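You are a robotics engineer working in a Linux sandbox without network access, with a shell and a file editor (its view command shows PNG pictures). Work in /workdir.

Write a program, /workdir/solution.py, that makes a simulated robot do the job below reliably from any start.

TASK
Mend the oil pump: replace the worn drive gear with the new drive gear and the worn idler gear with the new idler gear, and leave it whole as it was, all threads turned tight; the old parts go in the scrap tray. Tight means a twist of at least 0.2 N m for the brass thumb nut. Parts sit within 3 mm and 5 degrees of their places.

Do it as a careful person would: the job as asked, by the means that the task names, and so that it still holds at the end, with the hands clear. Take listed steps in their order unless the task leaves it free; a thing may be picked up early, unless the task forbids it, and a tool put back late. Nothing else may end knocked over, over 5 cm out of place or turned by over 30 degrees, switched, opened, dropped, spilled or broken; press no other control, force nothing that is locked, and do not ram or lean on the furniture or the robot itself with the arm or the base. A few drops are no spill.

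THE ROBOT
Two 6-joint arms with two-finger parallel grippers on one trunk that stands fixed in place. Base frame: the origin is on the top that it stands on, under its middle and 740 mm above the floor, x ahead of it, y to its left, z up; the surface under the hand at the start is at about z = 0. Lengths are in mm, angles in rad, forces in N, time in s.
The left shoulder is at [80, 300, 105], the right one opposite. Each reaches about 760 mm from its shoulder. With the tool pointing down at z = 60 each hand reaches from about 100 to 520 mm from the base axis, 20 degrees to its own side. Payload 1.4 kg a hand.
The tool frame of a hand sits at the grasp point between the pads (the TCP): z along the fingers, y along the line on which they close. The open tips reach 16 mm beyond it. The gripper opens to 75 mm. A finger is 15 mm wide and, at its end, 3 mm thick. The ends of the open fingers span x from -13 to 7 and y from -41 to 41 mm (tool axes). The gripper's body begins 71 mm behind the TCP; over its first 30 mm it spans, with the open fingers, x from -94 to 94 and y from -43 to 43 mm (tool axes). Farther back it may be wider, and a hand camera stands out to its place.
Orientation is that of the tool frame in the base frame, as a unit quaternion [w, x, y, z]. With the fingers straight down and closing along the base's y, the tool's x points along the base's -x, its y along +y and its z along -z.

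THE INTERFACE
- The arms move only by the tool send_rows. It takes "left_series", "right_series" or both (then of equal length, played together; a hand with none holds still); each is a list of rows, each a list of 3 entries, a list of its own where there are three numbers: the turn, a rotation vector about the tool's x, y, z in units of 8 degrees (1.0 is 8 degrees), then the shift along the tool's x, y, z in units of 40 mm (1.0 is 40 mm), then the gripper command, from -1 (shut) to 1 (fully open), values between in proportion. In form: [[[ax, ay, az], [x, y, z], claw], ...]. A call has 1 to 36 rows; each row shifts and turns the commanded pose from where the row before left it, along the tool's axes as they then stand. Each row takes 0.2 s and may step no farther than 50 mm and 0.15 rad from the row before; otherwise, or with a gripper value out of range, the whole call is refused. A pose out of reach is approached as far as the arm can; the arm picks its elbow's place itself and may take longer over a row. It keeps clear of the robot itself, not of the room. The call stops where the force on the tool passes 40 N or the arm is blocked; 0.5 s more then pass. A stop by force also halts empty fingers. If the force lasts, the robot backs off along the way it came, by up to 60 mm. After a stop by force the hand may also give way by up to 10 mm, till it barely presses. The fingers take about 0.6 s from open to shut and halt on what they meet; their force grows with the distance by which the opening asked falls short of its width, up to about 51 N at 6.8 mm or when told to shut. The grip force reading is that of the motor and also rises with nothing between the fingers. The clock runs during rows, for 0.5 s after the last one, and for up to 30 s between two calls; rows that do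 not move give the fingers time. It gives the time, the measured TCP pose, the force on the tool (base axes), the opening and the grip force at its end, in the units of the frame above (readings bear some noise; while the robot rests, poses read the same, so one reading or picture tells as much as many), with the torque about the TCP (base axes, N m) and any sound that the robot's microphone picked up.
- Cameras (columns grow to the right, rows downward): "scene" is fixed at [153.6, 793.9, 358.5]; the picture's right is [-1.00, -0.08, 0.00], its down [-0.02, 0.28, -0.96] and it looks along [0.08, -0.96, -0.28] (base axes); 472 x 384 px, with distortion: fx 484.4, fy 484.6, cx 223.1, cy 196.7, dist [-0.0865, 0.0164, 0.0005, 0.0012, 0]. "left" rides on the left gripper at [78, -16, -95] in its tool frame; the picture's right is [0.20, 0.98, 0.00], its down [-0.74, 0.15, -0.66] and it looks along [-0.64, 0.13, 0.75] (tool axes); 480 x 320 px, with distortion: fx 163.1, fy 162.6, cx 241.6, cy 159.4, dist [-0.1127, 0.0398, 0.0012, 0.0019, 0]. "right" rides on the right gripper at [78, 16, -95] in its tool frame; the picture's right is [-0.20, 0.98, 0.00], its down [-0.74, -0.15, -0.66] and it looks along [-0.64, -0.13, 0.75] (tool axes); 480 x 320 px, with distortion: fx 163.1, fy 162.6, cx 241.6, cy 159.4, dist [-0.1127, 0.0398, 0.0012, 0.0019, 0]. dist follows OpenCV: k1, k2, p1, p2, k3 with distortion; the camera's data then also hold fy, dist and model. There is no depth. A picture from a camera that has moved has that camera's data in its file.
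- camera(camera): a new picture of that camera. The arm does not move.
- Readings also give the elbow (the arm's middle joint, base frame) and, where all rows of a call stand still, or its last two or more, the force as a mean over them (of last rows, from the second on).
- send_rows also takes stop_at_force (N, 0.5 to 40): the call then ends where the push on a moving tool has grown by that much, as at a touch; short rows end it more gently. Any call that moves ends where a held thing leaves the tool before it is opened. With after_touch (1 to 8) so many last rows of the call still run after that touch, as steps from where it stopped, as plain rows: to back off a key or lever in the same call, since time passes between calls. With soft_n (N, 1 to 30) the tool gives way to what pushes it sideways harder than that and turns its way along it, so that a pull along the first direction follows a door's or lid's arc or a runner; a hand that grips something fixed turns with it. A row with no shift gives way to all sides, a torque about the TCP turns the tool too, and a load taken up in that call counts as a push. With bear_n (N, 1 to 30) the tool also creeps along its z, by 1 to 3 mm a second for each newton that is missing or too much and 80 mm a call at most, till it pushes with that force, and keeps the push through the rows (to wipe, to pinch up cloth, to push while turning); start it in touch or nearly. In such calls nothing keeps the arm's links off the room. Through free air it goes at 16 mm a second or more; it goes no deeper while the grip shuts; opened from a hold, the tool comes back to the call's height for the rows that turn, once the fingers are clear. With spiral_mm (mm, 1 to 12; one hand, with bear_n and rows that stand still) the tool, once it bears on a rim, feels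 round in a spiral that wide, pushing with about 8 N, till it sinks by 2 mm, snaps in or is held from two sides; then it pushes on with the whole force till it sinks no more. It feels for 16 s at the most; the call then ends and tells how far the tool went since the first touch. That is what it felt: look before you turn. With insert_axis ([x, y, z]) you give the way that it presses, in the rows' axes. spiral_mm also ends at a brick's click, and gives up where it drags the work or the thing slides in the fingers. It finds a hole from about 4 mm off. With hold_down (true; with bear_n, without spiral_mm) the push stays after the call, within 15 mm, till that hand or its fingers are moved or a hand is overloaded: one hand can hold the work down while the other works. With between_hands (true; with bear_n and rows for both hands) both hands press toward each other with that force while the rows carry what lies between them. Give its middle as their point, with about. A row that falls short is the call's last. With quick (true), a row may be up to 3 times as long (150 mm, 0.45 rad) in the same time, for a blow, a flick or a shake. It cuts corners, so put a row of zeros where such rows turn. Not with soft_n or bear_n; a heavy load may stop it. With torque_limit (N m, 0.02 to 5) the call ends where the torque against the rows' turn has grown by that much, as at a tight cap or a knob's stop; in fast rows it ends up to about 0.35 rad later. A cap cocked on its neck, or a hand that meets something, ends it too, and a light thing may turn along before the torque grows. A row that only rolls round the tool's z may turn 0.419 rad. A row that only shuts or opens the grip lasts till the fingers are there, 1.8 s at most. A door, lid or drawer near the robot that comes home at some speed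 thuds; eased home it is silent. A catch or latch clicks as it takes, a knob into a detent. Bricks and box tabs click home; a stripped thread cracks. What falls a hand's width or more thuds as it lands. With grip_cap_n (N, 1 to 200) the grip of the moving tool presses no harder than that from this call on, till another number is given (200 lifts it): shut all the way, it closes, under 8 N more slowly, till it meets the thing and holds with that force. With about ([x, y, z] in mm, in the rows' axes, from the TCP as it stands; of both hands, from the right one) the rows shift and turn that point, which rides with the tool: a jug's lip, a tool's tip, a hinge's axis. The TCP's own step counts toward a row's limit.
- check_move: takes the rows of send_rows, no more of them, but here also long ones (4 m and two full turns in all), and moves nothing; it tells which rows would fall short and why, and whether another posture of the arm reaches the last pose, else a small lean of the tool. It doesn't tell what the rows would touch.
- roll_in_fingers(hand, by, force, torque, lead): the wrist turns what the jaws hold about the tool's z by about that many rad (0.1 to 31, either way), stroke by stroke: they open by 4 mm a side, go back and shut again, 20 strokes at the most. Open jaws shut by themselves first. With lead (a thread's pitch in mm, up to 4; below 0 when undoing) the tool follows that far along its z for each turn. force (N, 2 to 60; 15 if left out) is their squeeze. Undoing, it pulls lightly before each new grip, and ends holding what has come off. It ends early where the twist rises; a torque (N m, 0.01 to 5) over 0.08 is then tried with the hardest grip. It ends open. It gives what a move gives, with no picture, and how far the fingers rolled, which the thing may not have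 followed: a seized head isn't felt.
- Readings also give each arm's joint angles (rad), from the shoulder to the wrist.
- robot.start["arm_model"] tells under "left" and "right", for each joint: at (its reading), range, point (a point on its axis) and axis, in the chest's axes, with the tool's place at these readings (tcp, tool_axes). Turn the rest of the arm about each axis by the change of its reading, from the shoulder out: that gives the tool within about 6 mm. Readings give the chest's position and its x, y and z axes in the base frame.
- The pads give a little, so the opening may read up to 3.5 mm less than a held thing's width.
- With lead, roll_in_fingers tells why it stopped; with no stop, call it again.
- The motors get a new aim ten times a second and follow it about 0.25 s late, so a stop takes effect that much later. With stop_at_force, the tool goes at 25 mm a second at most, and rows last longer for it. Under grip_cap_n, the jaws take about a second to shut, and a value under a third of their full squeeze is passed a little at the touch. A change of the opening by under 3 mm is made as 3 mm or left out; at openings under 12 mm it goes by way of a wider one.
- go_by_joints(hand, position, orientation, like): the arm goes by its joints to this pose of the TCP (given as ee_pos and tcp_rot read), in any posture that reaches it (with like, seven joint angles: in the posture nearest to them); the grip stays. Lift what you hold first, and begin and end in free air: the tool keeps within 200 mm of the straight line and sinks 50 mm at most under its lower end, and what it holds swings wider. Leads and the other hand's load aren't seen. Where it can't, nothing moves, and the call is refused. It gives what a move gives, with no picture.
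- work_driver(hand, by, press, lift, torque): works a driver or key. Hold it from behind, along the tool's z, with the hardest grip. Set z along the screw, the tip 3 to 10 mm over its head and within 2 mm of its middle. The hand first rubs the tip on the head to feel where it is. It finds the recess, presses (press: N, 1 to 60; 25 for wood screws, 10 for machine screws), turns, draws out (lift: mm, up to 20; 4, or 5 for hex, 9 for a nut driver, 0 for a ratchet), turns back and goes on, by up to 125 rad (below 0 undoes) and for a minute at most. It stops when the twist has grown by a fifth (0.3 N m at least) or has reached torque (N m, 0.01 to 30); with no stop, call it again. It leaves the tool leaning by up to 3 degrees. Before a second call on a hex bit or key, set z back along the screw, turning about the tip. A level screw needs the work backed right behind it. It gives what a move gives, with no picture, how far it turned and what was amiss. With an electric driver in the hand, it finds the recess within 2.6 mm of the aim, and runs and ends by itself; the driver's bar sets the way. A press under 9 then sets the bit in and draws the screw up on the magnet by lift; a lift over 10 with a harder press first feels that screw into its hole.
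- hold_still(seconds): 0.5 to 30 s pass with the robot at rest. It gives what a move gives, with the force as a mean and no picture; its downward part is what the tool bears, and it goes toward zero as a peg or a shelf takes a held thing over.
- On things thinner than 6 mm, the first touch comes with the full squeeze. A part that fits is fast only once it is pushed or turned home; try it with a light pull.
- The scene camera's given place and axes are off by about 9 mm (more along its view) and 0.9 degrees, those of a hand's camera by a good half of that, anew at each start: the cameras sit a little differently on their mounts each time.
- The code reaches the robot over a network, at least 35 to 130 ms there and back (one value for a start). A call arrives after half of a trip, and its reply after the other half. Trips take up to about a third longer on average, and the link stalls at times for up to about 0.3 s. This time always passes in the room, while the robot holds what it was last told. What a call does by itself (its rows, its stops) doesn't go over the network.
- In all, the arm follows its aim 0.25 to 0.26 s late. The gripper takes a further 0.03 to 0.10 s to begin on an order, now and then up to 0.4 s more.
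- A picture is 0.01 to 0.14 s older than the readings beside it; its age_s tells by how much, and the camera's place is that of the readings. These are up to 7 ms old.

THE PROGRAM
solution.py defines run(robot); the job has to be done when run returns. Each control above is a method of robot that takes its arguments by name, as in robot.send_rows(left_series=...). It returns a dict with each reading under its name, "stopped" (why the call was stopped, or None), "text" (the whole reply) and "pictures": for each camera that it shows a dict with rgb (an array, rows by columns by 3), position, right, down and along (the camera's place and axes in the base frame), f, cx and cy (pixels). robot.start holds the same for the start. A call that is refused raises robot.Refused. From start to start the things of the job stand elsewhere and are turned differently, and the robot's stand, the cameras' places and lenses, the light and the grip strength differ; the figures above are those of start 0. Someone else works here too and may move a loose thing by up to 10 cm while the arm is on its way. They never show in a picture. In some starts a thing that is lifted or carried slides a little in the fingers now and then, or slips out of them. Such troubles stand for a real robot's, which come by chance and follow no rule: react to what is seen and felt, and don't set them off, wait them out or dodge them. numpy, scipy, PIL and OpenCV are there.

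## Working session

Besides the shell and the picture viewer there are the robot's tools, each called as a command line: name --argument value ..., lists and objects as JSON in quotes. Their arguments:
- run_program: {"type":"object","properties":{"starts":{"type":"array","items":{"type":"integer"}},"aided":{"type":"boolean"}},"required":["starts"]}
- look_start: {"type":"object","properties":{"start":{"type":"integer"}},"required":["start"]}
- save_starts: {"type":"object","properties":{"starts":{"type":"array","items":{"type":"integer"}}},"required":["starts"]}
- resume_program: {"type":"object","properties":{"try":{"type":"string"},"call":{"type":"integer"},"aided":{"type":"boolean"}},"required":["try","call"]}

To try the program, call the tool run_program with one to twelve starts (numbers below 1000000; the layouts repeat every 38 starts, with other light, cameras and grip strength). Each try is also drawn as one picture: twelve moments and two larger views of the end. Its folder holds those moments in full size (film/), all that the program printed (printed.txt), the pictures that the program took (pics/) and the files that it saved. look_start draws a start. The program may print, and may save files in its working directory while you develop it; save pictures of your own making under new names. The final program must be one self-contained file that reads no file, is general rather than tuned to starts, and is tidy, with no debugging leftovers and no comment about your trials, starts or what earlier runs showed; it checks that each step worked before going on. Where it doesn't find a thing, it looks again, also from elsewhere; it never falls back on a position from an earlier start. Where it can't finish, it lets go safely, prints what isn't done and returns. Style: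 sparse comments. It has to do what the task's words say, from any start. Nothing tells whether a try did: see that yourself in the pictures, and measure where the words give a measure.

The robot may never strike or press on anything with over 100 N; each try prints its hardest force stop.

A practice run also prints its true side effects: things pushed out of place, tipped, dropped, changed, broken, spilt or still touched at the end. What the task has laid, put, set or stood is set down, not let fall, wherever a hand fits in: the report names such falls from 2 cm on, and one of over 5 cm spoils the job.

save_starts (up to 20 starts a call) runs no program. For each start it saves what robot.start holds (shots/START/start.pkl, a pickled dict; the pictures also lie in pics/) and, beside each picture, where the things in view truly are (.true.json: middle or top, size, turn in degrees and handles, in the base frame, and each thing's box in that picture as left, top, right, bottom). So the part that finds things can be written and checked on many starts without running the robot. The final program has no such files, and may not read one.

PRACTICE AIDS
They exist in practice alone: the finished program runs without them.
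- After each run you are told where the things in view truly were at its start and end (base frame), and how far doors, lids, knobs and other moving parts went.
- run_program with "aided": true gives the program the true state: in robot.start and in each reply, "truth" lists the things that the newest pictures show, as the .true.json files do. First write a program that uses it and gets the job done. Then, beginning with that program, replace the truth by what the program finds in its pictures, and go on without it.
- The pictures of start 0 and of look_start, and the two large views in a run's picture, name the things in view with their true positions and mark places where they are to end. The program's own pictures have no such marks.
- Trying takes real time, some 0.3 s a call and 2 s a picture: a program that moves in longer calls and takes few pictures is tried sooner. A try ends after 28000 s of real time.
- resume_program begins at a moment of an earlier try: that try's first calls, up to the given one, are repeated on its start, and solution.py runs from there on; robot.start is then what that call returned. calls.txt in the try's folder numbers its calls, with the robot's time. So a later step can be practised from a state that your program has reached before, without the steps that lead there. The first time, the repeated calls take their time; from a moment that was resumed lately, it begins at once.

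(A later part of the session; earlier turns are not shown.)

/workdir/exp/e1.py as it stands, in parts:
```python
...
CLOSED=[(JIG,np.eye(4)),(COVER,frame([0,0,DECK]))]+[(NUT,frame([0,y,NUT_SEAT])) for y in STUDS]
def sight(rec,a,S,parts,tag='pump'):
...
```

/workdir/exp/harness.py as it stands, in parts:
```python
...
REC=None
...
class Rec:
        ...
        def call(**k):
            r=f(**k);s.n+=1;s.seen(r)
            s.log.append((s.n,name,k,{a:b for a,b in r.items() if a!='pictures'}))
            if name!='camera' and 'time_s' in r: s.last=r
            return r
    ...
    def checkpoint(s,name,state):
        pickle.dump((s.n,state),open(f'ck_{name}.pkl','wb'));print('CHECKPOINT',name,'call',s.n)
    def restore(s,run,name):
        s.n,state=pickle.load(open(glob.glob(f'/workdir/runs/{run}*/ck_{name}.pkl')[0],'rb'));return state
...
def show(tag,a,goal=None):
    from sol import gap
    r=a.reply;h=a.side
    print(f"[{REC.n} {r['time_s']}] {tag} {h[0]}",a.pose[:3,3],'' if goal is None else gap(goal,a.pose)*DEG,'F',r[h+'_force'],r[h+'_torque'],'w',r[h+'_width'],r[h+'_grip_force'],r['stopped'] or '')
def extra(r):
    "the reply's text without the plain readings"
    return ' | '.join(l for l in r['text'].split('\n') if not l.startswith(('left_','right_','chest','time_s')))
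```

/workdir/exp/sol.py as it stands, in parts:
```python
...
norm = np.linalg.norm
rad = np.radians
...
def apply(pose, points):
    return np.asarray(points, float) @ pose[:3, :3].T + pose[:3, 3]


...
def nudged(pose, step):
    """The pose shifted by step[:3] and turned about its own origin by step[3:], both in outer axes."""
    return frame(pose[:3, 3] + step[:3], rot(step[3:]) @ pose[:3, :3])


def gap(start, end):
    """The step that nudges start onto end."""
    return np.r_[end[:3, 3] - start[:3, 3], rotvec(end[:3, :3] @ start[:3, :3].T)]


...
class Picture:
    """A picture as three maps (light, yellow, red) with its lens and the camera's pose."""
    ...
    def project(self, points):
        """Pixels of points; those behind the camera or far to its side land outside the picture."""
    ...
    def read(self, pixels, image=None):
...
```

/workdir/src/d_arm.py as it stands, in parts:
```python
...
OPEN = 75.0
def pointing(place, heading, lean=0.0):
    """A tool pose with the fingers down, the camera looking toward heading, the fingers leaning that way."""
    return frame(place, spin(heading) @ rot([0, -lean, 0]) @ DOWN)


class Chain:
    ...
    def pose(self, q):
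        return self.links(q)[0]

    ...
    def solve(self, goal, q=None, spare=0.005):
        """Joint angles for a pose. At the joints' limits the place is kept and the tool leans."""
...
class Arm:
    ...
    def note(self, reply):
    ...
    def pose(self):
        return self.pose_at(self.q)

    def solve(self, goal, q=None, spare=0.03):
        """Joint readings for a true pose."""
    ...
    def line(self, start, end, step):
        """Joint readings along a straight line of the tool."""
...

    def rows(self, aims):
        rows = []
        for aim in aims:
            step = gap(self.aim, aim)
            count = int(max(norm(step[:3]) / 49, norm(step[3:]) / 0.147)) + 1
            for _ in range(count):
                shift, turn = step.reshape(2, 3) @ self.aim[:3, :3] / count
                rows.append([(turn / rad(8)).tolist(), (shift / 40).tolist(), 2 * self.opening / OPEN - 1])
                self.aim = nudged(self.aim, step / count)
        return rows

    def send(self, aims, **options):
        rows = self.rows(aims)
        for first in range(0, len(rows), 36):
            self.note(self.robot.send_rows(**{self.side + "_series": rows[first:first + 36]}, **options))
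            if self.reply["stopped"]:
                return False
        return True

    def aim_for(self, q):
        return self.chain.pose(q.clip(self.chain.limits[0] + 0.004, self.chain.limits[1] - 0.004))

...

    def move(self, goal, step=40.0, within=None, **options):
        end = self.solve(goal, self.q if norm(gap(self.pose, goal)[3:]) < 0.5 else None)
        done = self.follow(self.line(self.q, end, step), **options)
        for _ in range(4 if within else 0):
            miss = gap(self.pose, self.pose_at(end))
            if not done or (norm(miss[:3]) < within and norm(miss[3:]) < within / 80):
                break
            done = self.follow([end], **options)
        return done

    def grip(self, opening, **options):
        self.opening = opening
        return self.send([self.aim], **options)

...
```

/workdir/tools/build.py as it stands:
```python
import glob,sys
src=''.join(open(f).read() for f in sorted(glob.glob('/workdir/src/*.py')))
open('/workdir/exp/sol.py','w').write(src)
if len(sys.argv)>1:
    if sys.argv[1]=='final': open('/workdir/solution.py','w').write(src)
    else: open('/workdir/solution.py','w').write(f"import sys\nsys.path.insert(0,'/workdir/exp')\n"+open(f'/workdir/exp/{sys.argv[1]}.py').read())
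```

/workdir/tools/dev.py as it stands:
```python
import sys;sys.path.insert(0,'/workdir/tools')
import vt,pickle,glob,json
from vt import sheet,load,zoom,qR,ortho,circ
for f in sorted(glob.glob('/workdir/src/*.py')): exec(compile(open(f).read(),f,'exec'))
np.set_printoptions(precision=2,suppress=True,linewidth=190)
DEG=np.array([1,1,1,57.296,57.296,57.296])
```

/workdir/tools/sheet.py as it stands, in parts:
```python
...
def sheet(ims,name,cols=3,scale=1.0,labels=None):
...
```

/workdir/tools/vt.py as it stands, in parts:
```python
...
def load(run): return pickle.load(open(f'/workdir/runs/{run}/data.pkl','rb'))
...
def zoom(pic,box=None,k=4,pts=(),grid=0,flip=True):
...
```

```bash
cd /workdir && cut -c1-220 runs/007_start0/printed.txt | head -80
```

```text
mount 0.9674643773347773 [-7.54 -2.41  1.21]
[10 11.3] view r [ 245.9  -120.75  148.1 ] [-2.35 -0.08 -1.9  -0.57  0.69 -0.39] F [-0.2, 0.8, 0.0] [-0.01, -0.03, -0.02] w 75.0 0.1 
   sight pump [-2.87 -0.31  0.93  0.37  1.38  0.1 ] exp [13.47 13.37  9.52  2.06  2.11  2.51] 0.9 607
[12 14.0] view r [ 264.4  -107.02  149.  ] [ 1.65 -0.13 -1.    0.05 -0.17 -0.66] F [-0.8, -0.3, -1.1] [0.0, -0.02, -0.01] w 75.0 0.1 
   sight pump [-0.63 -1.14  0.5  -0.3  -0.06  0.12] exp [1.86 1.83 1.   0.36 0.46 0.27] 0.87 681
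[14 17.9] view r [ 262.22 -107.19  147.65] [-0.53 -0.3  -2.35 -0.37  0.41  1.02] F [0.7, 0.6, -1.2] [0.02, 0.02, 0.01] w 75.0 0.0 
   sight pump [-1.12  1.1  -0.12  0.12  0.13  0.07] exp [1.96 1.82 0.94 0.38 0.36 0.26] 0.94 581
[16 20.4] view r [269.76 -99.89 150.25] [-0.24  0.11  0.25  0.07 -0.08 -0.67] F [1.2, 0.4, -0.1] [0.04, -0.04, 0.0] w 75.0 0.0 
   sight pump [ 0.06 -0.19 -0.47  0.03  0.09  0.11] exp [1.27 1.25 0.83 0.21 0.22 0.22] 0.92 566
[ 272.71 -100.17    0.  ] 0.008299623465027293 [  6.2    1.39   2.03 -11.57  17.21   0.75] [-0.17 -0.08  0.1   0.22 -0.38  0.  ]
CHECKPOINT setup call 17
[18 21.9] go r [ 267.73 -164.52  129.61] [-2.27 -2.52 -0.39 -0.55  0.59  0.02] F [0.7, 0.7, -0.5] [-0.03, 0.0, -0.05] w 75.0 0.0 
[19 23.1] go10 r [ 270.32 -163.32  130.22] [-0.43 -0.52 -3.62 -0.24  0.54  0.1 ] F [0.6, -0.2, -0.7] [0.02, -0.01, 0.0] w 75.0 0.1 
      [-1.4   6.61  8.92 -5.31 -1.72 -3.1 ]
[20 24.3] go10 r [ 277.29 -155.28  124.07] [-0.53  1.04 -1.71  0.08  0.23  0.19] F [0.3, -0.3, -0.6] [0.01, 0.0, 0.0] w 75.0 0.0 
      [ 2.44  2.84  3.93 -4.29 -3.36 -0.91]
[21 25.5] go10 r [ 261.79 -163.93  122.34] [-0.21 -0.61 -0.19 -0.37  0.24  0.12] F [1.6, 0.7, -0.2] [-0.01, 0.01, -0.02] w 75.0 0.1 
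      [ 0.64  4.43 -2.69  5.26  2.92 -1.35]
[22 26.7] go10 r [ 272.49 -156.52  130.83] [ 0.02 -0.77  1.6   0.06 -0.53  0.1 ] F [-1.2, -0.5, -0.6] [0.01, -0.01, -0.01] w 75.0 0.1 
      [ 0.36 -9.06  2.26 -1.48  4.13 -1.42]
[23 27.9] go4 r [ 273.78 -160.17  128.56] [ 1.61  1.6   0.34  0.22 -0.28 -0.08] F [-0.4, -0.4, -1.0] [0.01, 0.01, -0.01] w 75.0 0.0 
      [ 0.99  2.75 -5.53 -3.49 -0.56  2.41]
[24 29.1] go4 r [ 267.54 -162.75  130.45] [-0.04 -0.24  0.83  0.02 -0.14 -0.03] F [0.4, 0.4, -0.7] [-0.01, -0.01, -0.02] w 75.0 0.0 
      [-0.13 -2.71 -0.78  1.17  1.04  0.46]
[25 30.4] go4 r [ 268.22 -163.13  131.82] [-0.21 -0.82 -0.06 -0.15  0.11  0.14] F [1.1, 0.3, 0.2] [-0.01, 0.01, 0.03] w 75.0 0.0 
      [-0.94  0.47  0.25  2.42  1.09 -3.39]
[26 31.6] go4 r [ 273.79 -159.65  130.59] [ 0.56  0.47 -0.04  0.27 -0.4   0.05] F [-0.7, 0.3, -0.4] [-0.01, -0.03, -0.04] w 75.0 0.1 
      [ 0.34 -4.98  4.16 -7.66 -0.15 -0.57]
[27 32.8] go2 r [ 272.14 -160.66  130.13] [-0.02 -0.23 -0.3  -0.    0.11 -0.02] F [-1.0, 0.2, -1.1] [0.02, -0.01, 0.0] w 75.0 0.0 
      [-1.23  0.89  0.47  0.23 -1.02 -0.94]
[28 33.9] go2 r [ 267.45 -161.87  129.89] [-1.   -0.34 -0.62 -0.06  0.3  -0.07] F [0.0, -0.2, -0.8] [-0.01, 0.03, 0.03] w 75.0 0.1 
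      [-0.46  0.6   2.7   1.64 -2.11  0.76]
[29 35.1] go2 r [ 270.87 -163.39  131.37] [ 1.39  0.02 -0.72 -0.02 -0.09  0.08] F [0.2, 1.2, -0.3] [0.0, 0.03, -0.04] w 75.0 0.1 
      [-1.65  3.4  -1.1  -3.42  1.19 -3.02]
[30 36.3] go2 r [ 272.07 -160.26  130.71] [ 0.17  0.15 -0.05 -0.19 -0.07 -0.08] F [0.2, 1.4, -1.0] [-0.01, -0.01, 0.03] w 75.0 0.1 
      [ 1.78  1.6  -1.44  0.63  3.36  3.14]
[31 37.5] go1 r [ 271.1  -162.12  130.35] [ 0.5   0.25 -0.74 -0.18  0.   -0.09] F [-1.0, -0.1, -0.4] [-0.02, -0.05, 0.01] w 75.0 0.1 
      [ 1.    3.67 -0.78 -1.16  2.57  2.53]
[32 38.7] go1 r [ 270.42 -160.87  130.58] [ 0.39 -0.07  0.47 -0.04  0.    0.03] F [-0.8, 0.1, -0.3] [0.01, 0.02, 0.0] w 75.0 0.0 
      [-0.48  1.53 -3.45  2.37  0.64 -1.04]
[33 39.9] go1 r [ 268.76 -161.71  130.01] [-0.48 -0.09 -0.34  0.07  0.14  0.21] F [-0.8, -0.9, -0.4] [0.0, -0.04, -0.01] w 75.0 0.1 
      [-0.21 -0.43  2.06 -0.21 -2.44 -3.82]
[34 41.1] go1 r [ 269.59 -161.34  129.43] [-0.23 -0.28 -0.31 -0.05  0.24  0.11] F [-0.8, 0.2, 0.3] [-0.03, 0.02, -0.03] w 75.0 0.1 
      [-0.97  2.24 -0.53  2.22 -1.62 -2.99]
[[ -9.81 -26.4  -23.92 -29.21 -22.72 -21.26]
 [  8.35  18.58  17.11  30.33  20.91  18.17]]
[36 43.6] within10 r [ 270.98 -165.39  122.44] [ 0.01  0.12  0.44  0.15 -0.12 -0.04] F [-0.3, 0.2, 0.4] [0.02, -0.03, -0.02] w 75.0 0.0 
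   sight pump [-0.98 -1.14 -0.24 -0.19 -0.04 -0.04] exp [1.38 0.94 0.7  0.17 0.19 0.19] 0.96 525
[42 49.6] within4 r [ 271.62 -163.75  134.12] [ 2.01  0.83  2.03  0.26 -0.45  0.01] F [-0.2, 0.6, 0.0] [-0.02, 0.0, 0.0] w 75.0 0.0 
   sight pump [ 0.35 -0.23 -0.13 -0.02 -0.06  0.01] exp [0.48 0.44 0.41 0.1  0.12 0.11] 0.94 544
[48 55.7] within2 r [ 267.28 -161.43  128.41] [-0.02  0.11 -0.9   0.01  0.02  0.07] F [0.6, 0.8, -0.1] [-0.01, -0.01, 0.01] w 75.0 0.0 
   sight pump [-0.47  0.75  0.1   0.   -0.05  0.12] exp [0.45 0.41 0.37 0.09 0.11 0.1 ] 0.95 547
[53 60.6] within1 r [ 270.52 -162.89  130.88] [ 0.1  -0.44  0.03 -0.   -0.01 -0.21] F [-0.9, -0.3, -0.7] [0.02, 0.04, -0.02] w 75.0 0.1 
   sight pump [ 0.27 -0.68 -0.09 -0.07 -0.03 -0.06] exp [0.42 0.38 0.34 0.09 0.1  0.1 ] 0.93 545
[[ -9.54 -25.94 -24.22 -31.75 -22.71 -20.88]
 [ 11.08  20.17  15.74  30.1   21.37  18.44]]
aim [ 268.47 -162.77  133.65]
{'stopped': None, 'text': 'every row is in reach', 'every row is in reach': '', 'truth': [{'name': 'new drive gear', 'centre': [261.0, 268.0, 34.0], 'size': [38.0, 36.0, 68.0], 'yaw': -5.0, 'tilt': 0, 'foot_top_z': [0.0,
{'stopped': None, 'text': 'right hand would fall short: row 1 (row 1: joint 4 at its end (1 is at the shoulder); short by 359.0 mm and 0.0 rad; no clear posture reaches the last pose from here)', 'right hand would fall s
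[57 61.7] gbj r [ 269.92 -162.65  130.86]  F [-0.5, 0.2, 0.4] [0.02, 0.02, -0.02] w 75.0 0.0 
 [ 0.08  0.15  0.14 -0.02 -0.03 -0.09]
[58 62.5] gbj r [ 270.67 -163.18  130.78]  F [-2.0, -0.5, -0.9] [0.01, -0.01, -0.02] w 75.0 0.1 
 [-4.26 -0.53 -0.07 -0.    0.   -0.17]
[59 63.3] gbj r [ 271.81 -161.8   136.17]  F [-1.8, -0.5, -0.5] [-0.01, -0.05, 0.0] w 75.0 0.0 
 [ 1.14  1.36 -4.64  0.32 -0.4   0.05]
   sight pump [-0.03  0.3  -0.14  0.04 -0.04  0.01] exp [0.31 0.3  0.3  0.07 0.08 0.08] 0.95 543
CHECKPOINT above call 64
```

```bash
cd /workdir && python3 - <<'EOF'
p='src/d_arm.py';s=open(p).read()
s=s.replace('''    def grip(self, opening''','''    def relax(self):
        """Sets the aim anew to where the arm is, after the robot has moved it by itself."""
        self.aim = self.aim_for(self.q + self.lead.mean(0))
        x, y, z, w = Rotation.from_matrix(self.aim[:3, :3]).as_quat()
        self.note(self.robot.go_by_joints(hand=self.side, position=self.aim[:3, 3].tolist(), orientation=[w, x, y, z]))

    def grip(self, opening''')
open(p,'w').write(s)
EOF
cat >> exp/harness.py <<'EOF'
def tr(*names):
    for t in REC.raw_truth:
        if any(n in t['name'] for n in names): print('      truth',t['name'],t.get('centre',t.get('top')),'yaw',t.get('yaw'),'tilt',t.get('tilt'),t.get('foot_top_z'))
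EOF
cat > exp/x2.py <<'EOF'
from e1 import *
@guarded
def run(rec):
    arms,S=rec.restore('007','above');a=arms['right']
    N=lambda z,h=.8:pointing(apply(S.pump,[0,-62,z]),h)
    a.grip(45);G=N(122);a.move(G);sight(rec,a,S,CLOSED)
    G=N(106);a.move(G,step=6);show('down',a,G);sight(rec,a,S,CLOSED)
    G=N(106);a.move(G,step=6);show('down',a,G)
    rec.checkpoint('atnut',(arms,S))
    for i in range(4):
        r=a.note(rec.roll_in_fingers(hand='right',by=-6.28,force=20,lead=-1.25));show('roll',a,G);print(extra(r),a.q)
        sight(rec,a,S,CLOSED[:3]);tr('nut')
EOF
python3 tools/build.py x2
```

```text
(no output)
```

resume_program --try "007_start0" --call 64 --aided true

```text
start 0: the program ran to its end; ended at 338 s after 14 calls; force stops 0; side effects: none; picture: runs/008_start0/film.png
truly, at the start (base frame, mm): new drive gear middle [261.0, 268.0, 34.0], turned -5.0 degrees; new idler gear middle [192.0, -234.0, 25.0], turned -59.0 degrees; pump cover middle [270.0, -100.0, 79.0], turned -90.0 degrees; brass thumb nut middle [270.0, -38.0, 95.0], turned -90.0 degrees; brass thumb nut middle [270.0, -162.0, 95.0], turned -90.0 degrees; worn drive gear middle [270.0, -84.0, 69.0], turned -90.0 degrees; scrap tray middle [203.0, -424.0, 15.0], turned -101.0 degrees; leaflet middle [521.0, -12.0, 133.0], turned -102.0 degrees
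truly, at the end (base frame, mm): new drive gear middle [261.0, 268.0, 34.0], turned -5.0 degrees; new idler gear middle [192.0, -234.0, 25.0], turned -59.0 degrees; pump cover middle [270.0, -100.0, 79.0], turned -90.0 degrees; brass thumb nut middle [270.0, -38.0, 95.0], turned -90.0 degrees; brass thumb nut middle [270.0, -162.0, 100.0], turned 135.0 degrees; worn drive gear middle [270.0, -84.0, 69.0], turned -90.0 degrees; scrap tray middle [203.0, -424.0, 15.0], turned -101.0 degrees; leaflet middle [521.0, -12.0, 133.0], turned -102.0 degrees
   sight pump [-0.2  -0.13 -0.05  0.02  0.03  0.12] exp [0.78 0.7  0.51 0.13 0.14 0.14] 0.9 493
[68 72.3] down r [ 272.64 -161.77  106.58] [ 1.07 -0.11  0.58  0.05 -0.15  0.37] F [1.2, 0.2, 0.1] [-0.02, 0.0, -0.05] w 44.9 0.0 
   sight pump [ 0.05 -0.01  0.09  0.08 -0.01 -0.02] exp [0.58 0.53 0.45 0.11 0.12 0.12] 0.88 476
[70 73.6] down r [ 271.6  -162.13  106.08] [ 0.07 -0.43  0.08 -0.11 -0.07  0.15] F [-0.1, 0.2, 0.6] [0.02, -0.01, 0.01] w 44.9 0.1 
CHECKPOINT atnut call 70
[71 141.6] roll r [ 270.41 -162.99  102.57] [-1.12 -1.29 -3.43  1.85 -1.16  1.88] F [-0.7, 0.1, 0.3] [-0.03, 0.02, 0.05] w 74.9 0.1 
fingers rolled: -6.283 | strokes: 5 [ 0.6   0.06  1.84  1.22  1.54 -0.24]
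   sight pump [ 0.24 -0.18  0.52  0.09 -0.05 -0.18] exp [0.59 0.54 0.45 0.11 0.12 0.13] 0.83 398
      truth brass thumb nut [270.0, -38.0, 95.0] yaw -90.0 tilt 0 [87.0, 103.0]
      truth brass thumb nut [270.0, -162.0, 97.0] yaw -108.0 tilt 0 [89.0, 105.0]
[73 203.2] roll r [ 269.64 -162.85  100.16] [-1.9  -1.14 -5.84  2.6  -1.83 -2.36] F [0.7, -0.2, 0.3] [-0.01, -0.03, 0.05] w 74.9 0.1 
fingers rolled: -6.283 | strokes: 4 [ 0.58  0.04  1.87  1.19  1.53 -0.18]
   sight pump [-0.18  0.2   0.01  0.07 -0.08 -0.12] exp [0.56 0.51 0.43 0.1  0.12 0.13] 0.83 403
      truth brass thumb nut [270.0, -38.0, 95.0] yaw -90.0 tilt 0 [87.0, 103.0]
      truth brass thumb nut [270.0, -162.0, 98.0] yaw -115.0 tilt 0 [90.0, 106.0]
[75 264.5] roll r [ 269.6  -162.85   96.39] [-1.93 -1.15 -9.61  3.35 -2.72 -4.43] F [-0.4, -0.3, 0.0] [-0.03, -0.01, 0.02] w 75.0 0.1 
fingers rolled: -6.283 | strokes: 4 [ 0.58  0.03  1.9   1.16  1.53 -0.15]
   sight pump [ 0.22  0.51  0.11  0.07 -0.03  0.01] exp [0.52 0.47 0.41 0.1  0.11 0.12] 0.84 400
      truth brass thumb nut [270.0, -38.0, 95.0] yaw -90.0 tilt 0 [87.0, 103.0]
      truth brass thumb nut [270.0, -162.0, 99.0] yaw -125.0 tilt 0 [91.0, 107.0]
[77 337.6] roll r [ 279.17 -167.3    90.94] [  7.63  -5.6  -15.06  -2.15  -4.34  89.45] F [0.3, 0.9, -0.2] [0.02, 0.02, 0.0] w 74.6 0.1 
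fingers rolled: -5.079 | strokes: 4 [ 0.73 -0.14  2.1   1.13  1.59 -1.64]
   sight pump [ 0.3  -0.3   0.18 -0.04 -0.44  0.1 ] exp [1.49 1.44 1.04 0.27 0.3  0.23] 0.78 335
      truth brass thumb nut [270.0, -38.0, 95.0] yaw -90.0 tilt 0 [87.0, 103.0]
      truth brass thumb nut [270.0, -162.0, 100.0] yaw 135.0 tilt 0 [92.0, 108.0]
```

```bash
cd /workdir; ls -la --time-style=full-iso runs/008_start0 runs/008_start0/pics solution.py | head -40; cat runs/008_start0/calls.txt | tail -16
```

```text
-rw-r--r-- 1 agent agent  589 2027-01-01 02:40:34.637451342 +0000 solution.py

runs/008_start0:
total 3976
drwxr-xr-x 4 agent agent    4096 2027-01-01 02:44:41.664894256 +0000 .
drwxr-xr-x 8 agent agent    4096 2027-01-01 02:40:45.260885616 +0000 ..
-rw-r--r-- 1 agent agent    1531 1970-01-01 00:00:00.000000000 +0000 calls.txt
-rw-r--r-- 1 agent agent   22678 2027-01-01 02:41:23.700887020 +0000 ck_atnut.pkl
-rw-r--r-- 1 agent agent 2808151 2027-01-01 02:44:30.024893830 +0000 data.pkl
drwxr-xr-x 2 agent agent    4096 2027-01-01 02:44:41.656894256 +0000 film
-rw-r--r-- 1 agent agent 1207198 1970-01-01 00:00:00.000000000 +0000 film.png
drwxr-xr-x 2 agent agent    4096 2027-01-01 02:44:29.993725204 +0000 pics
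-rw-r--r-- 1 agent agent    2352 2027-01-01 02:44:30.020893830 +0000 printed.txt
-rw-r--r-- 1 agent agent     589 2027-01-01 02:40:45.267825029 +0000 solution.py

runs/008_start0/pics:
total 1424
drwxr-xr-x 2 agent agent   4096 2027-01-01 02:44:29.993725204 +0000 .
drwxr-xr-x 4 agent agent   4096 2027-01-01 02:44:41.664894256 +0000 ..
-rw-r--r-- 1 agent agent    272 1970-01-01 00:00:00.000000000 +0000 076_right.json
-rw-r--r-- 1 agent agent 202249 1970-01-01 00:00:00.000000000 +0000 076_right.png
-rw-r--r-- 1 agent agent    272 1970-01-01 00:00:00.000000000 +0000 080_right.json
-rw-r--r-- 1 agent agent 198076 1970-01-01 00:00:00.000000000 +0000 080_right.png
-rw-r--r-- 1 agent agent    273 1970-01-01 00:00:00.000000000 +0000 082_right.json
-rw-r--r-- 1 agent agent 195031 1970-01-01 00:00:00.000000000 +0000 082_right.png
-rw-r--r-- 1 agent agent    274 1970-01-01 00:00:00.000000000 +0000 086_right.json
-rw-r--r-- 1 agent agent 197505 1970-01-01 00:00:00.000000000 +0000 086_right.png
-rw-r--r-- 1 agent agent    274 1970-01-01 00:00:00.000000000 +0000 089_right.json
-rw-r--r-- 1 agent agent 198637 1970-01-01 00:00:00.000000000 +0000 089_right.png
-rw-r--r-- 1 agent agent    273 1970-01-01 00:00:00.000000000 +0000 092_right.json
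-rw-r--r-- 1 agent agent 201474 1970-01-01 00:00:00.000000000 +0000 092_right.png
-rw-r--r-- 1 agent agent    276 1970-01-01 00:00:00.000000000 +0000 095_right.json
-rw-r--r-- 1 agent agent 209910 1970-01-01 00:00:00.000000000 +0000 095_right.png
63 68.1 s send_rows
64 68.2 s camera
65 69.2 s send_rows
66 70.6 s send_rows
67 70.7 s camera
68 72.3 s send_rows
69 72.4 s camera
70 73.6 s send_rows
71 141.6 s roll_in_fingers
72 141.6 s camera
73 203.2 s roll_in_fingers
74 203.2 s camera
75 264.5 s roll_in_fingers
76 264.6 s camera
77 337.6 s roll_in_fingers
78 337.7 s camera
```

```bash
cd /workdir && cat >> tools/dev.py <<'EOF'
sys.path.insert(0,'/workdir/exp')
def data(run): return pickle.load(open(glob.glob(f'/workdir/runs/{run}*/data.pkl')[0],'rb'))
def pic_of(s):
    p=Picture(dict(s['raw'],rgb=s['rgb']),s['pose'].copy());p.hand=[(Finger if getattr(a,'__name__','')=='Finger' else a,b) for a,b in s['hand']];return p
def crop(s,centre,r=60,k=3,pts=()):
    p=pic_of(s);c=p.project(centre)
    c=np.clip(c,[r,r],p.size-r)
    return zoom(dict(rgb=p.rgb),(c[0]-r,c[1]-r,c[0]+r,c[1]+r),k,[(p.project(P),col) for P,col in pts])
EOF
cat > tools/pics.py <<'EOF'
"usage: pics.py run idx cols scale [x0,y0,x1,y1]"
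exec(open('/workdir/tools/dev.py').read())
D=data(sys.argv[1])['shots'];n=len(D)
idx=[i for i in eval(sys.argv[2]) if i<n]
b=eval(sys.argv[5]) if len(sys.argv)>5 else None
sheet([zoom(D[i],b,float(sys.argv[4])) for i in idx],'a',int(sys.argv[3]),1,[f"{i} {D[i]['tag']} #{D[i]['n']}" for i in idx])
print(n,'shots')
EOF
python3 tools/pics.py 008 "[0,1,2,5]" 2 2.5 "(90,0,400,220)"
```

```text
6 shots
```

View /workdir/view/a.png

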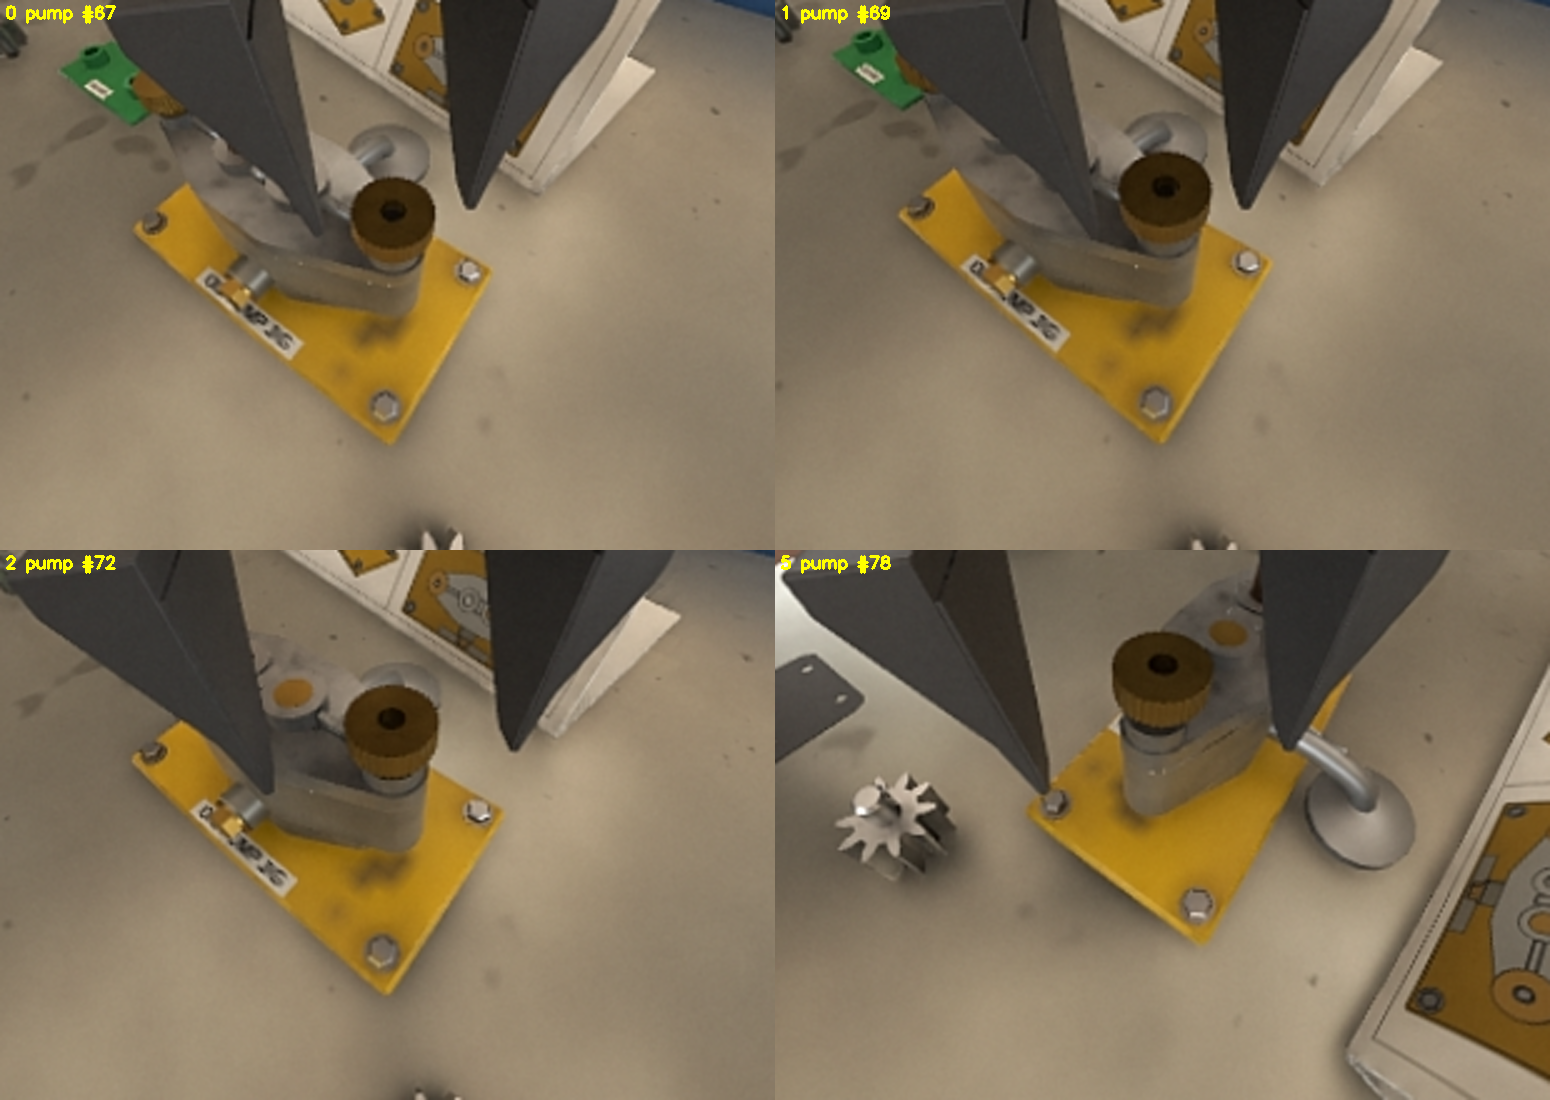

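```bash
cd /workdir && python3 - <<'EOF'
p='src/d_arm.py';s=open(p).read()
a=s.index("    def rows(self, aims):");b=s.index("    def move(self, goal")
s=s[:a]+'''    def send(self, steps, **options):
        """Plays aims (poses) and openings (numbers). False if the robot stopped the call."""
        rows, longest = [], 3 if options.get("quick") else 1
        for aim in steps:
            if np.isscalar(aim):
                self.opening, aim = aim, self.aim
            step = gap(self.aim, aim)
            count = int(max(norm(step[:3]) / 49, norm(step[3:]) / 0.147) / longest) + 1
            for _ in range(count):
                shift, turn = step.reshape(2, 3) @ self.aim[:3, :3] / count
                rows.append([(turn / rad(8)).round(6).tolist(), (shift / 40).round(6).tolist(),
                             2 * self.opening / OPEN - 1])
                self.aim = nudged(self.aim, step / count)
        for first in range(0, len(rows), 36):
            self.note(self.robot.send_rows(**{self.side + "_series": rows[first:first + 36]}, **options))
            if self.reply["stopped"]:
                return False
        return True

    def aim_for(self, q):
        return self.chain.pose(q.clip(self.chain.limits[0] + 0.004, self.chain.limits[1] - 0.004))

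    def follow(self, path, learn=False, ease=True, **options):
        """Plays joint readings and openings, then eases the aim to where no joint creeps."""
        middle = self.lead.mean(0)
        at, way, steps = self.q, np.zeros(6), []
        for q in path:
            if np.isscalar(q):
                steps.append(q)
                continue
            moving = np.abs(q - at) > 0.0012
            way, at, self.goal = np.where(moving, np.sign(q - at), way), np.where(moving, q, at), q
            steps.append(self.aim_for(at + np.select([way < 0, way > 0], self.lead, middle)))
        if ease:
            steps += [self.opening, self.aim_for(self.goal + middle)]
        done = self.send(steps, **options)
        if done and learn:
            self.lead += 0.3 * (self.goal - self.q).clip(-0.01, 0.01) * np.array([way < 0, way > 0])
        return done

'''+s[b:]
s=s.replace("done = self.follow(self.line(self.q, end, step), **options)","done = self.follow(self.line(self.q, end, step), learn=True, **options)")
s=s.replace('''        self.opening = opening
        return self.send([self.aim], **options)''','''        return self.send([opening], **options)''')
open(p,'w').write(s)
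EOF
cat > exp/x3.py <<'EOF'
from e1 import *
@guarded
def run(rec):
    arms,S=rec.restore('008','atnut');a=arms['right']
    N=lambda z,h=.8:pointing(apply(S.pump,[0,-62,z]),h)
    def arc(h0,h1,z0,z1,rate):
        n=int(np.ceil(abs(h1-h0)/rate));q=None;P=[]
        for s in np.linspace(0,1,n+1)[1:]:
            q=a.solve(N(z0+s*(z1-z0),h0+s*(h1-h0)),q);P.append(q)
        return P
    h=.8;z=106;lo,hi=-1.2,2.4
    for i in range(24):
        a.follow([45.]+arc(h,lo,z,z,.33),quick=True);show('back',a,N(z,lo))
        dz=(hi-lo)/2/np.pi*1.5
        a.follow([0.]+arc(lo,hi,z,z+dz,.28),quick=True);h=hi;z+=dz;show('turn',a,N(z,hi))
        if i>3:
            z0=a.pose[2,3]
            a.follow([a.solve(N(z+5,hi),a.q)],ease=False);show('pull',a,N(z,hi))
            if a.pose[2,3]-z0>3.3: break
            a.follow([a.solve(N(z,hi),a.q)])
        if i%3==0: sight(rec,a,S,CLOSED[:3]);tr('nut')
    print('strokes',i+1)
    sight(rec,a,S,CLOSED[:3]);tr('nut')
    a.move(N(z+20,hi),step=8);sight(rec,a,S,CLOSED[:3]);tr('nut')
    rec.checkpoint('off1',(arms,S))
EOF
python3 tools/build.py x3
```

```text
(no output)
```

resume_program --try "008_start0" --call 70 --aided true

```text
start 0: the program ran to its end; ended at 133 s after 24 calls; force stops 0; side effects: none; picture: runs/009_start0/film.png
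truly, at the start (base frame, mm): new drive gear middle [261.0, 268.0, 34.0], turned -5.0 degrees; new idler gear middle [192.0, -234.0, 25.0], turned -59.0 degrees; pump cover middle [270.0, -100.0, 79.0], turned -90.0 degrees; brass thumb nut middle [270.0, -38.0, 95.0], turned -90.0 degrees; brass thumb nut middle [270.0, -162.0, 95.0], turned -90.0 degrees; worn drive gear middle [270.0, -84.0, 69.0], turned -90.0 degrees; scrap tray middle [203.0, -424.0, 15.0], turned -101.0 degrees; leaflet middle [521.0, -12.0, 133.0], turned -102.0 degrees
truly, at the end (base frame, mm): new drive gear middle [261.0, 268.0, 34.0], turned -5.0 degrees; new idler gear middle [192.0, -234.0, 25.0], turned -59.0 degrees; pump cover middle [270.0, -100.0, 79.0], turned -90.0 degrees; brass thumb nut middle [270.0, -38.0, 95.0], turned -90.0 degrees; brass thumb nut middle [270.0, -162.0, 100.0], turned 137.0 degrees; worn drive gear middle [270.0, -84.0, 69.0], turned -90.0 degrees; leaflet middle [521.0, -12.0, 133.0], turned -102.0 degrees; scrap tray middle [203.0, -424.0, 15.0], turned -101.0 degrees
.92  3.55  0.49 -0.73  0.87] F [0.0, -0.7, -0.6] [0.02, -0.01, 0.03] w 44.9 0.1 
[77 95.7] turn r [ 271.74 -162.5   110.68] [-0.1  -0.71  2.1  -0.15 -0.08 -0.14] F [-0.5, 0.3, -0.4] [0.01, 0.01, -0.03] w 44.9 0.1 
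[78 99.1] back r [ 273.24 -160.73  111.2 ] [ 1.4   1.06  2.62  0.53 -0.98  0.86] F [-0.1, -0.9, -0.5] [-0.02, -0.02, 0.0] w 44.9 0.1 
[79 103.3] turn r [ 271.79 -162.21  111.19] [-0.05 -0.43  1.76  0.28 -0.27  0.1 ] F [-0.5, 0.3, -0.2] [0.03, 0.01, 0.01] w 45.4 0.0 
   sight pump [ 0.27  0.08 -0.3   0.13 -0.19 -0.03] exp [0.36 0.38 0.47 0.15 0.15 0.13] 0.76 372
      truth brass thumb nut [270.0, -38.0, 95.0] yaw -90.0 tilt 0 [87.0, 103.0]
      truth brass thumb nut [270.0, -162.0, 98.0] yaw -67.0 tilt 0 [90.0, 106.0]
[81 106.8] back r [ 273.46 -160.9   111.82] [ 1.41  0.8   2.39  0.43 -0.72  0.82] F [-0.2, -0.4, -0.2] [0.02, 0.01, 0.04] w 45.4 0.0 
[82 111.0] turn r [ 271.15 -162.6   113.41] [-0.9  -0.9   3.12  0.15 -0.37 -0.17] F [-0.4, 0.0, -1.2] [0.0, -0.03, -0.06] w 45.2 0.0 
[83 111.8] pull r [ 272.21 -162.35  115.57] [ 0.16 -0.65  5.27 -0.02  0.16  0.27] F [-1.2, -1.1, -1.7] [0.03, -0.07, -0.03] w 45.2 0.1 
[85 116.4] back r [ 274.11 -161.71  113.05] [ 2.06 -0.01  2.76  0.43 -0.62  0.97] F [0.8, 0.0, -0.6] [0.02, -0.01, 0.02] w 45.2 0.1 
[86 120.6] turn r [ 272.   -161.67  114.07] [-0.05  0.03  2.91  0.07 -0.33 -0.17] F [-0.6, 0.4, -0.1] [0.0, -0.01, -0.04] w 44.9 0.1 
[87 121.4] pull r [ 273.22 -162.16  116.83] [ 1.17 -0.47  5.67 -0.11  0.11  0.27] F [-1.9, -1.0, -1.8] [0.0, -0.03, -0.04] w 44.9 0.0 
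[89 126.0] back r [ 274.37 -161.54  113.98] [ 2.32  0.16  2.82  0.42 -0.59  0.97] F [0.2, -0.3, -0.1] [0.0, 0.0, 0.06] w 44.9 0.0 
[90 130.2] turn r [ 271.53 -162.77  114.24] [-0.52 -1.07  2.22 -0.04 -0.24 -0.08] F [-1.0, 0.1, -0.6] [-0.02, -0.03, -0.05] w 44.8 0.1 
[91 130.9] pull r [ 272.64 -160.75  118.56] [ 0.59  0.94  6.55 -0.01  0.05  0.67] F [-2.1, -0.6, -1.9] [0.02, -0.05, -0.03] w 44.8 0.0 
strokes 7
   sight pump [-1.62 -0.38 -0.47 -0.07  0.23  0.05] exp [0.49 0.5  0.47 0.14 0.14 0.12] 0.78 384
      truth brass thumb nut [270.0, -38.0, 95.0] yaw -90.0 tilt 0 [87.0, 103.0]
      truth brass thumb nut [270.0, -162.0, 100.0] yaw 137.0 tilt 0 [92.0, 108.0]
   sight pump [ 1.91  0.2   0.59  0.03 -0.17 -0.13] exp [0.59 0.61 0.51 0.14 0.13 0.13] 0.79 404
      truth brass thumb nut [270.0, -38.0, 95.0] yaw -90.0 tilt 0 [87.0, 103.0]
      truth brass thumb nut [270.0, -162.0, 100.0] yaw 137.0 tilt 0 [92.0, 108.0]
CHECKPOINT off1 call 94
```

```bash
cd /workdir; cut -c1-200 runs/009_start0/printed.txt
```

```text
[71 76.2] back r [ 273.12 -160.88  108.7 ] [ 1.59  0.83  2.7   0.54 -0.92  0.85] F [0.1, -0.1, -0.1] [0.03, -0.03, 0.03] w 44.9 0.1 
[72 80.4] turn r [ 270.65 -161.77  108.72] [-0.89 -0.07  1.86  0.03 -0.06 -0.3 ] F [-0.6, -0.1, -0.1] [0.0, -0.01, -0.03] w 44.7 0.1 
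   sight pump [ 0.68 -1.2  -0.08 -0.09 -0.17 -0.01] exp [1.53 1.51 1.02 0.28 0.3  0.23] 0.78 368
      truth brass thumb nut [270.0, -38.0, 95.0] yaw -90.0 tilt 0 [87.0, 103.0]
      truth brass thumb nut [270.0, -162.0, 96.0] yaw 95.0 tilt 0 [88.0, 104.0]
[74 83.9] back r [ 272.52 -161.17  109.57] [ 0.68  0.62  2.71  0.45 -0.69  0.87] F [-1.0, -0.2, -1.7] [0.01, -0.03, 0.03] w 44.7 0.1 
[75 88.1] turn r [ 271.33 -163.51  109.95] [-0.51 -1.72  2.23  0.01 -0.34 -0.08] F [0.4, 0.9, -0.1] [-0.04, -0.01, 0.0] w 44.9 0.0 
[76 91.5] back r [ 273.39 -160.87  111.27] [ 1.55  0.92  3.55  0.49 -0.73  0.87] F [0.0, -0.7, -0.6] [0.02, -0.01, 0.03] w 44.9 0.1 
[77 95.7] turn r [ 271.74 -162.5   110.68] [-0.1  -0.71  2.1  -0.15 -0.08 -0.14] F [-0.5, 0.3, -0.4] [0.01, 0.01, -0.03] w 44.9 0.1 
[78 99.1] back r [ 273.24 -160.73  111.2 ] [ 1.4   1.06  2.62  0.53 -0.98  0.86] F [-0.1, -0.9, -0.5] [-0.02, -0.02, 0.0] w 44.9 0.1 
[79 103.3] turn r [ 271.79 -162.21  111.19] [-0.05 -0.43  1.76  0.28 -0.27  0.1 ] F [-0.5, 0.3, -0.2] [0.03, 0.01, 0.01] w 45.4 0.0 
   sight pump [ 0.27  0.08 -0.3   0.13 -0.19 -0.03] exp [0.36 0.38 0.47 0.15 0.15 0.13] 0.76 372
      truth brass thumb nut [270.0, -38.0, 95.0] yaw -90.0 tilt 0 [87.0, 103.0]
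      truth brass thumb nut [270.0, -162.0, 98.0] yaw -67.0 tilt 0 [90.0, 106.0]
[81 106.8] back r [ 273.46 -160.9   111.82] [ 1.41  0.8   2.39  0.43 -0.72  0.82] F [-0.2, -0.4, -0.2] [0.02, 0.01, 0.04] w 45.4 0.0 
[82 111.0] turn r [ 271.15 -162.6   113.41] [-0.9  -0.9   3.12  0.15 -0.37 -0.17] F [-0.4, 0.0, -1.2] [0.0, -0.03, -0.06] w 45.2 0.0 
[83 111.8] pull r [ 272.21 -162.35  115.57] [ 0.16 -0.65  5.27 -0.02  0.16  0.27] F [-1.2, -1.1, -1.7] [0.03, -0.07, -0.03] w 45.2 0.1 
[85 116.4] back r [ 274.11 -161.71  113.05] [ 2.06 -0.01  2.76  0.43 -0.62  0.97] F [0.8, 0.0, -0.6] [0.02, -0.01, 0.02] w 45.2 0.1 
[86 120.6] turn r [ 272.   -161.67  114.07] [-0.05  0.03  2.91  0.07 -0.33 -0.17] F [-0.6, 0.4, -0.1] [0.0, -0.01, -0.04] w 44.9 0.1 
[87 121.4] pull r [ 273.22 -162.16  116.83] [ 1.17 -0.47  5.67 -0.11  0.11  0.27] F [-1.9, -1.0, -1.8] [0.0, -0.03, -0.04] w 44.9 0.0 
[89 126.0] back r [ 274.37 -161.54  113.98] [ 2.32  0.16  2.82  0.42 -0.59  0.97] F [0.2, -0.3, -0.1] [0.0, 0.0, 0.06] w 44.9 0.0 
[90 130.2] turn r [ 271.53 -162.77  114.24] [-0.52 -1.07  2.22 -0.04 -0.24 -0.08] F [-1.0, 0.1, -0.6] [-0.02, -0.03, -0.05] w 44.8 0.1 
[91 130.9] pull r [ 272.64 -160.75  118.56] [ 0.59  0.94  6.55 -0.01  0.05  0.67] F [-2.1, -0.6, -1.9] [0.02, -0.05, -0.03] w 44.8 0.0 
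strokes 7
   sight pump [-1.62 -0.38 -0.47 -0.07  0.23  0.05] exp [0.49 0.5  0.47 0.14 0.14 0.12] 0.78 384
      truth brass thumb nut [270.0, -38.0, 95.0] yaw -90.0 tilt 0 [87.0, 103.0]
      truth brass thumb nut [270.0, -162.0, 100.0] yaw 137.0 tilt 0 [92.0, 108.0]
   sight pump [ 1.91  0.2   0.59  0.03 -0.17 -0.13] exp [0.59 0.61 0.51 0.14 0.13 0.13] 0.79 404
      truth brass thumb nut [270.0, -38.0, 95.0] yaw -90.0 tilt 0 [87.0, 103.0]
      truth brass thumb nut [270.0, -162.0, 100.0] yaw 137.0 tilt 0 [92.0, 108.0]
CHECKPOINT off1 call 94
```

```bash
cd /workdir && python3 - <<'EOF'
p='src/d_arm.py';s=open(p).read()
s=s.replace("steps += [self.opening, self.aim_for(self.goal + middle)]","steps += [steps[-1], self.aim_for(self.goal + middle)]")
open(p,'w').write(s)
EOF
cat > exp/x3.py <<'EOF'
from e1 import *
@guarded
def run(rec):
    arms,S=rec.restore('009','off1');a=arms['right'];a.lead=np.array([-a.DRAG,a.DRAG])
    N=lambda z,h=.8:pointing(apply(S.pump,[0,-62,z]),h)
    def arc(h0,h1,z0,z1,rate):
        n=int(np.ceil(abs(h1-h0)/rate));q=None;P=[]
        for s in np.linspace(0,1,n+1)[1:]:
            q=a.solve(N(z0+s*(z1-z0),h0+s*(h1-h0)),q);P.append(q)
        return P
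    z=111;lo,hi=-1.2,2.4;h=hi
    a.move(N(z,h),step=8)
    for i in range(24):
        a.follow([45.]+arc(h,lo,z,z,.33),quick=True);show('back',a,N(z,lo))
        dz=(hi-lo)/2/np.pi*1.25
        a.follow([0.]+arc(lo,hi,z,z+dz,.28),quick=True);h=hi;z+=dz;show('turn',a,N(z,hi))
        z0=a.pose[2,3]
        a.follow([a.solve(N(z0+7,hi),a.q)],ease=False);show('pull',a,N(z0,hi))
        if a.pose[2,3]-z0>4.5: break
        a.follow([a.solve(N(z,hi),a.q)])
        sight(rec,a,S,CLOSED[:3]);tr('nut')
    print('strokes',i+1)
    sight(rec,a,S,CLOSED[:3]);tr('nut')
    a.move(N(z+20,hi),step=8);sight(rec,a,S,CLOSED[:3]);tr('nut')
    rec.checkpoint('off1',(arms,S))
EOF
python3 tools/build.py x3
```

```text
(no output)
```

resume_program --try "009_start0" --call 94 --aided true

```text
start 0: the program ran to its end; ended at 183 s after 27 calls; force stops 0; side effects: pump nut is still touched; picture: runs/010_start0/film.png
truly, at the start (base frame, mm): new drive gear middle [261.0, 268.0, 34.0], turned -5.0 degrees; new idler gear middle [192.0, -234.0, 25.0], turned -59.0 degrees; pump cover middle [270.0, -100.0, 79.0], turned -90.0 degrees; brass thumb nut middle [270.0, -38.0, 95.0], turned -90.0 degrees; brass thumb nut middle [270.0, -162.0, 95.0], turned -90.0 degrees; worn drive gear middle [270.0, -84.0, 69.0], turned -90.0 degrees; scrap tray middle [203.0, -424.0, 15.0], turned -101.0 degrees; leaflet middle [521.0, -12.0, 133.0], turned -102.0 degrees
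truly, at the end (base frame, mm): new drive gear middle [261.0, 268.0, 34.0], turned -5.0 degrees; new idler gear middle [192.0, -234.0, 25.0], turned -59.0 degrees; pump cover middle [270.0, -100.0, 79.0], turned -90.0 degrees; brass thumb nut middle [270.0, -38.0, 95.0], turned -90.0 degrees; brass thumb nut middle [273.0, -164.0, 122.0], turned 90.0 degrees; worn drive gear middle [270.0, -84.0, 69.0], turned -90.0 degrees; leaflet middle [521.0, -12.0, 133.0], turned -102.0 degrees; scrap tray middle [203.0, -424.0, 15.0], turned -101.0 degrees
[0.33 0.36 0.38 0.11 0.1  0.1 ] 0.8 384
      truth brass thumb nut [270.0, -38.0, 95.0] yaw -90.0 tilt 0 [87.0, 103.0]
      truth brass thumb nut [270.0, -162.0, 101.0] yaw -167.0 tilt 0 [93.0, 109.0]
[106 157.2] back r [ 271.35 -162.57  111.79] [-0.7  -0.81 -0.65  0.02 -0.02  1.06] F [-0.8, -1.4, -1.3] [0.0, -0.01, 0.03] w 45.4 0.0 
[107 161.3] turn r [ 270.39 -159.42  112.56] [-1.66  2.34 -0.59  0.57  0.3  -0.84] F [-1.8, 0.0, 0.2] [0.25, -0.24, -0.08] w 26.7 50.8 
[108 162.1] pull r [ 269.86 -160.67  113.28] [-2.19  1.09  0.72  0.38  0.5  -0.44] F [-2.1, -0.2, -7.9] [0.19, -0.25, -0.04] w 26.7 51.5 
   sight pump [-0.57 -0.25 -0.07 -0.04  0.11  0.06] exp [0.35 0.37 0.37 0.1  0.1  0.1 ] 0.78 377
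      truth brass thumb nut [270.0, -38.0, 95.0] yaw -90.0 tilt 0 [87.0, 103.0]
      truth brass thumb nut [270.0, -162.0, 102.0] yaw 39.0 tilt 0 [94.0, 110.0]
[111 167.0] back r [ 272.35 -162.44  113.61] [ 0.36 -0.66  0.46  0.11 -0.17  0.88] F [-0.2, -0.4, -0.6] [0.0, 0.0, 0.05] w 44.7 0.1 
[112 171.0] turn r [ 270.64 -159.4   114.3 ] [-1.36  2.38  0.43  0.68  0.1  -1.11] F [-3.0, 0.4, -0.2] [0.23, -0.24, -0.07] w 26.7 51.6 
[113 171.9] pull r [ 270.31 -160.38  114.89] [-1.68  1.4   0.6   0.87  0.96  0.25] F [-3.8, -0.1, -8.7] [0.07, -0.23, -0.05] w 26.7 51.4 
   sight pump [-0.2   0.49  0.   -0.01 -0.04  0.11] exp [0.38 0.39 0.37 0.1  0.1  0.1 ] 0.79 386
      truth brass thumb nut [270.0, -38.0, 95.0] yaw -90.0 tilt 0 [87.0, 103.0]
      truth brass thumb nut [270.0, -162.0, 103.0] yaw -115.0 tilt 0 [95.0, 111.0]
[116 176.8] back r [ 271.42 -163.64  113.98] [-0.57 -1.9   0.11  0.01 -0.11  1.01] F [-0.6, -0.5, -0.1] [0.01, 0.01, 0.0] w 44.8 0.1 
[117 180.8] turn r [ 271.07 -159.66  114.39] [-0.91  2.08 -0.19  0.44  0.04 -0.35] F [-2.6, 0.5, -0.8] [-0.02, -0.03, -0.05] w 26.7 50.5 
[118 181.6] pull r [ 273.75 -160.47  122.58] [ 1.77  1.27  8.19  0.37 -0.32 -0.21] F [-1.8, -0.3, -2.4] [0.04, -0.02, -0.04] w 26.7 51.5 
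strokes 5
   sight pump [-0.61 -1.96 -0.05 -0.21  0.08 -0.05] exp [0.46 0.47 0.41 0.11 0.1  0.1 ] 0.79 377
      truth brass thumb nut [270.0, -38.0, 95.0] yaw -90.0 tilt 0 [87.0, 103.0]
      truth brass thumb nut [273.0, -163.0, 111.0] yaw 89.0 tilt 0 [103.0, 119.0]
   sight pump [ 0.54  0.77  0.53  0.12 -0.12 -0.  ] exp [0.54 0.55 0.46 0.11 0.11 0.12] 0.8 400
      truth brass thumb nut [270.0, -38.0, 95.0] yaw -90.0 tilt 0 [87.0, 103.0]
      truth brass thumb nut [273.0, -164.0, 122.0] yaw 90.0 tilt 0 [114.0, 130.0]
CHECKPOINT off1 call 121
```

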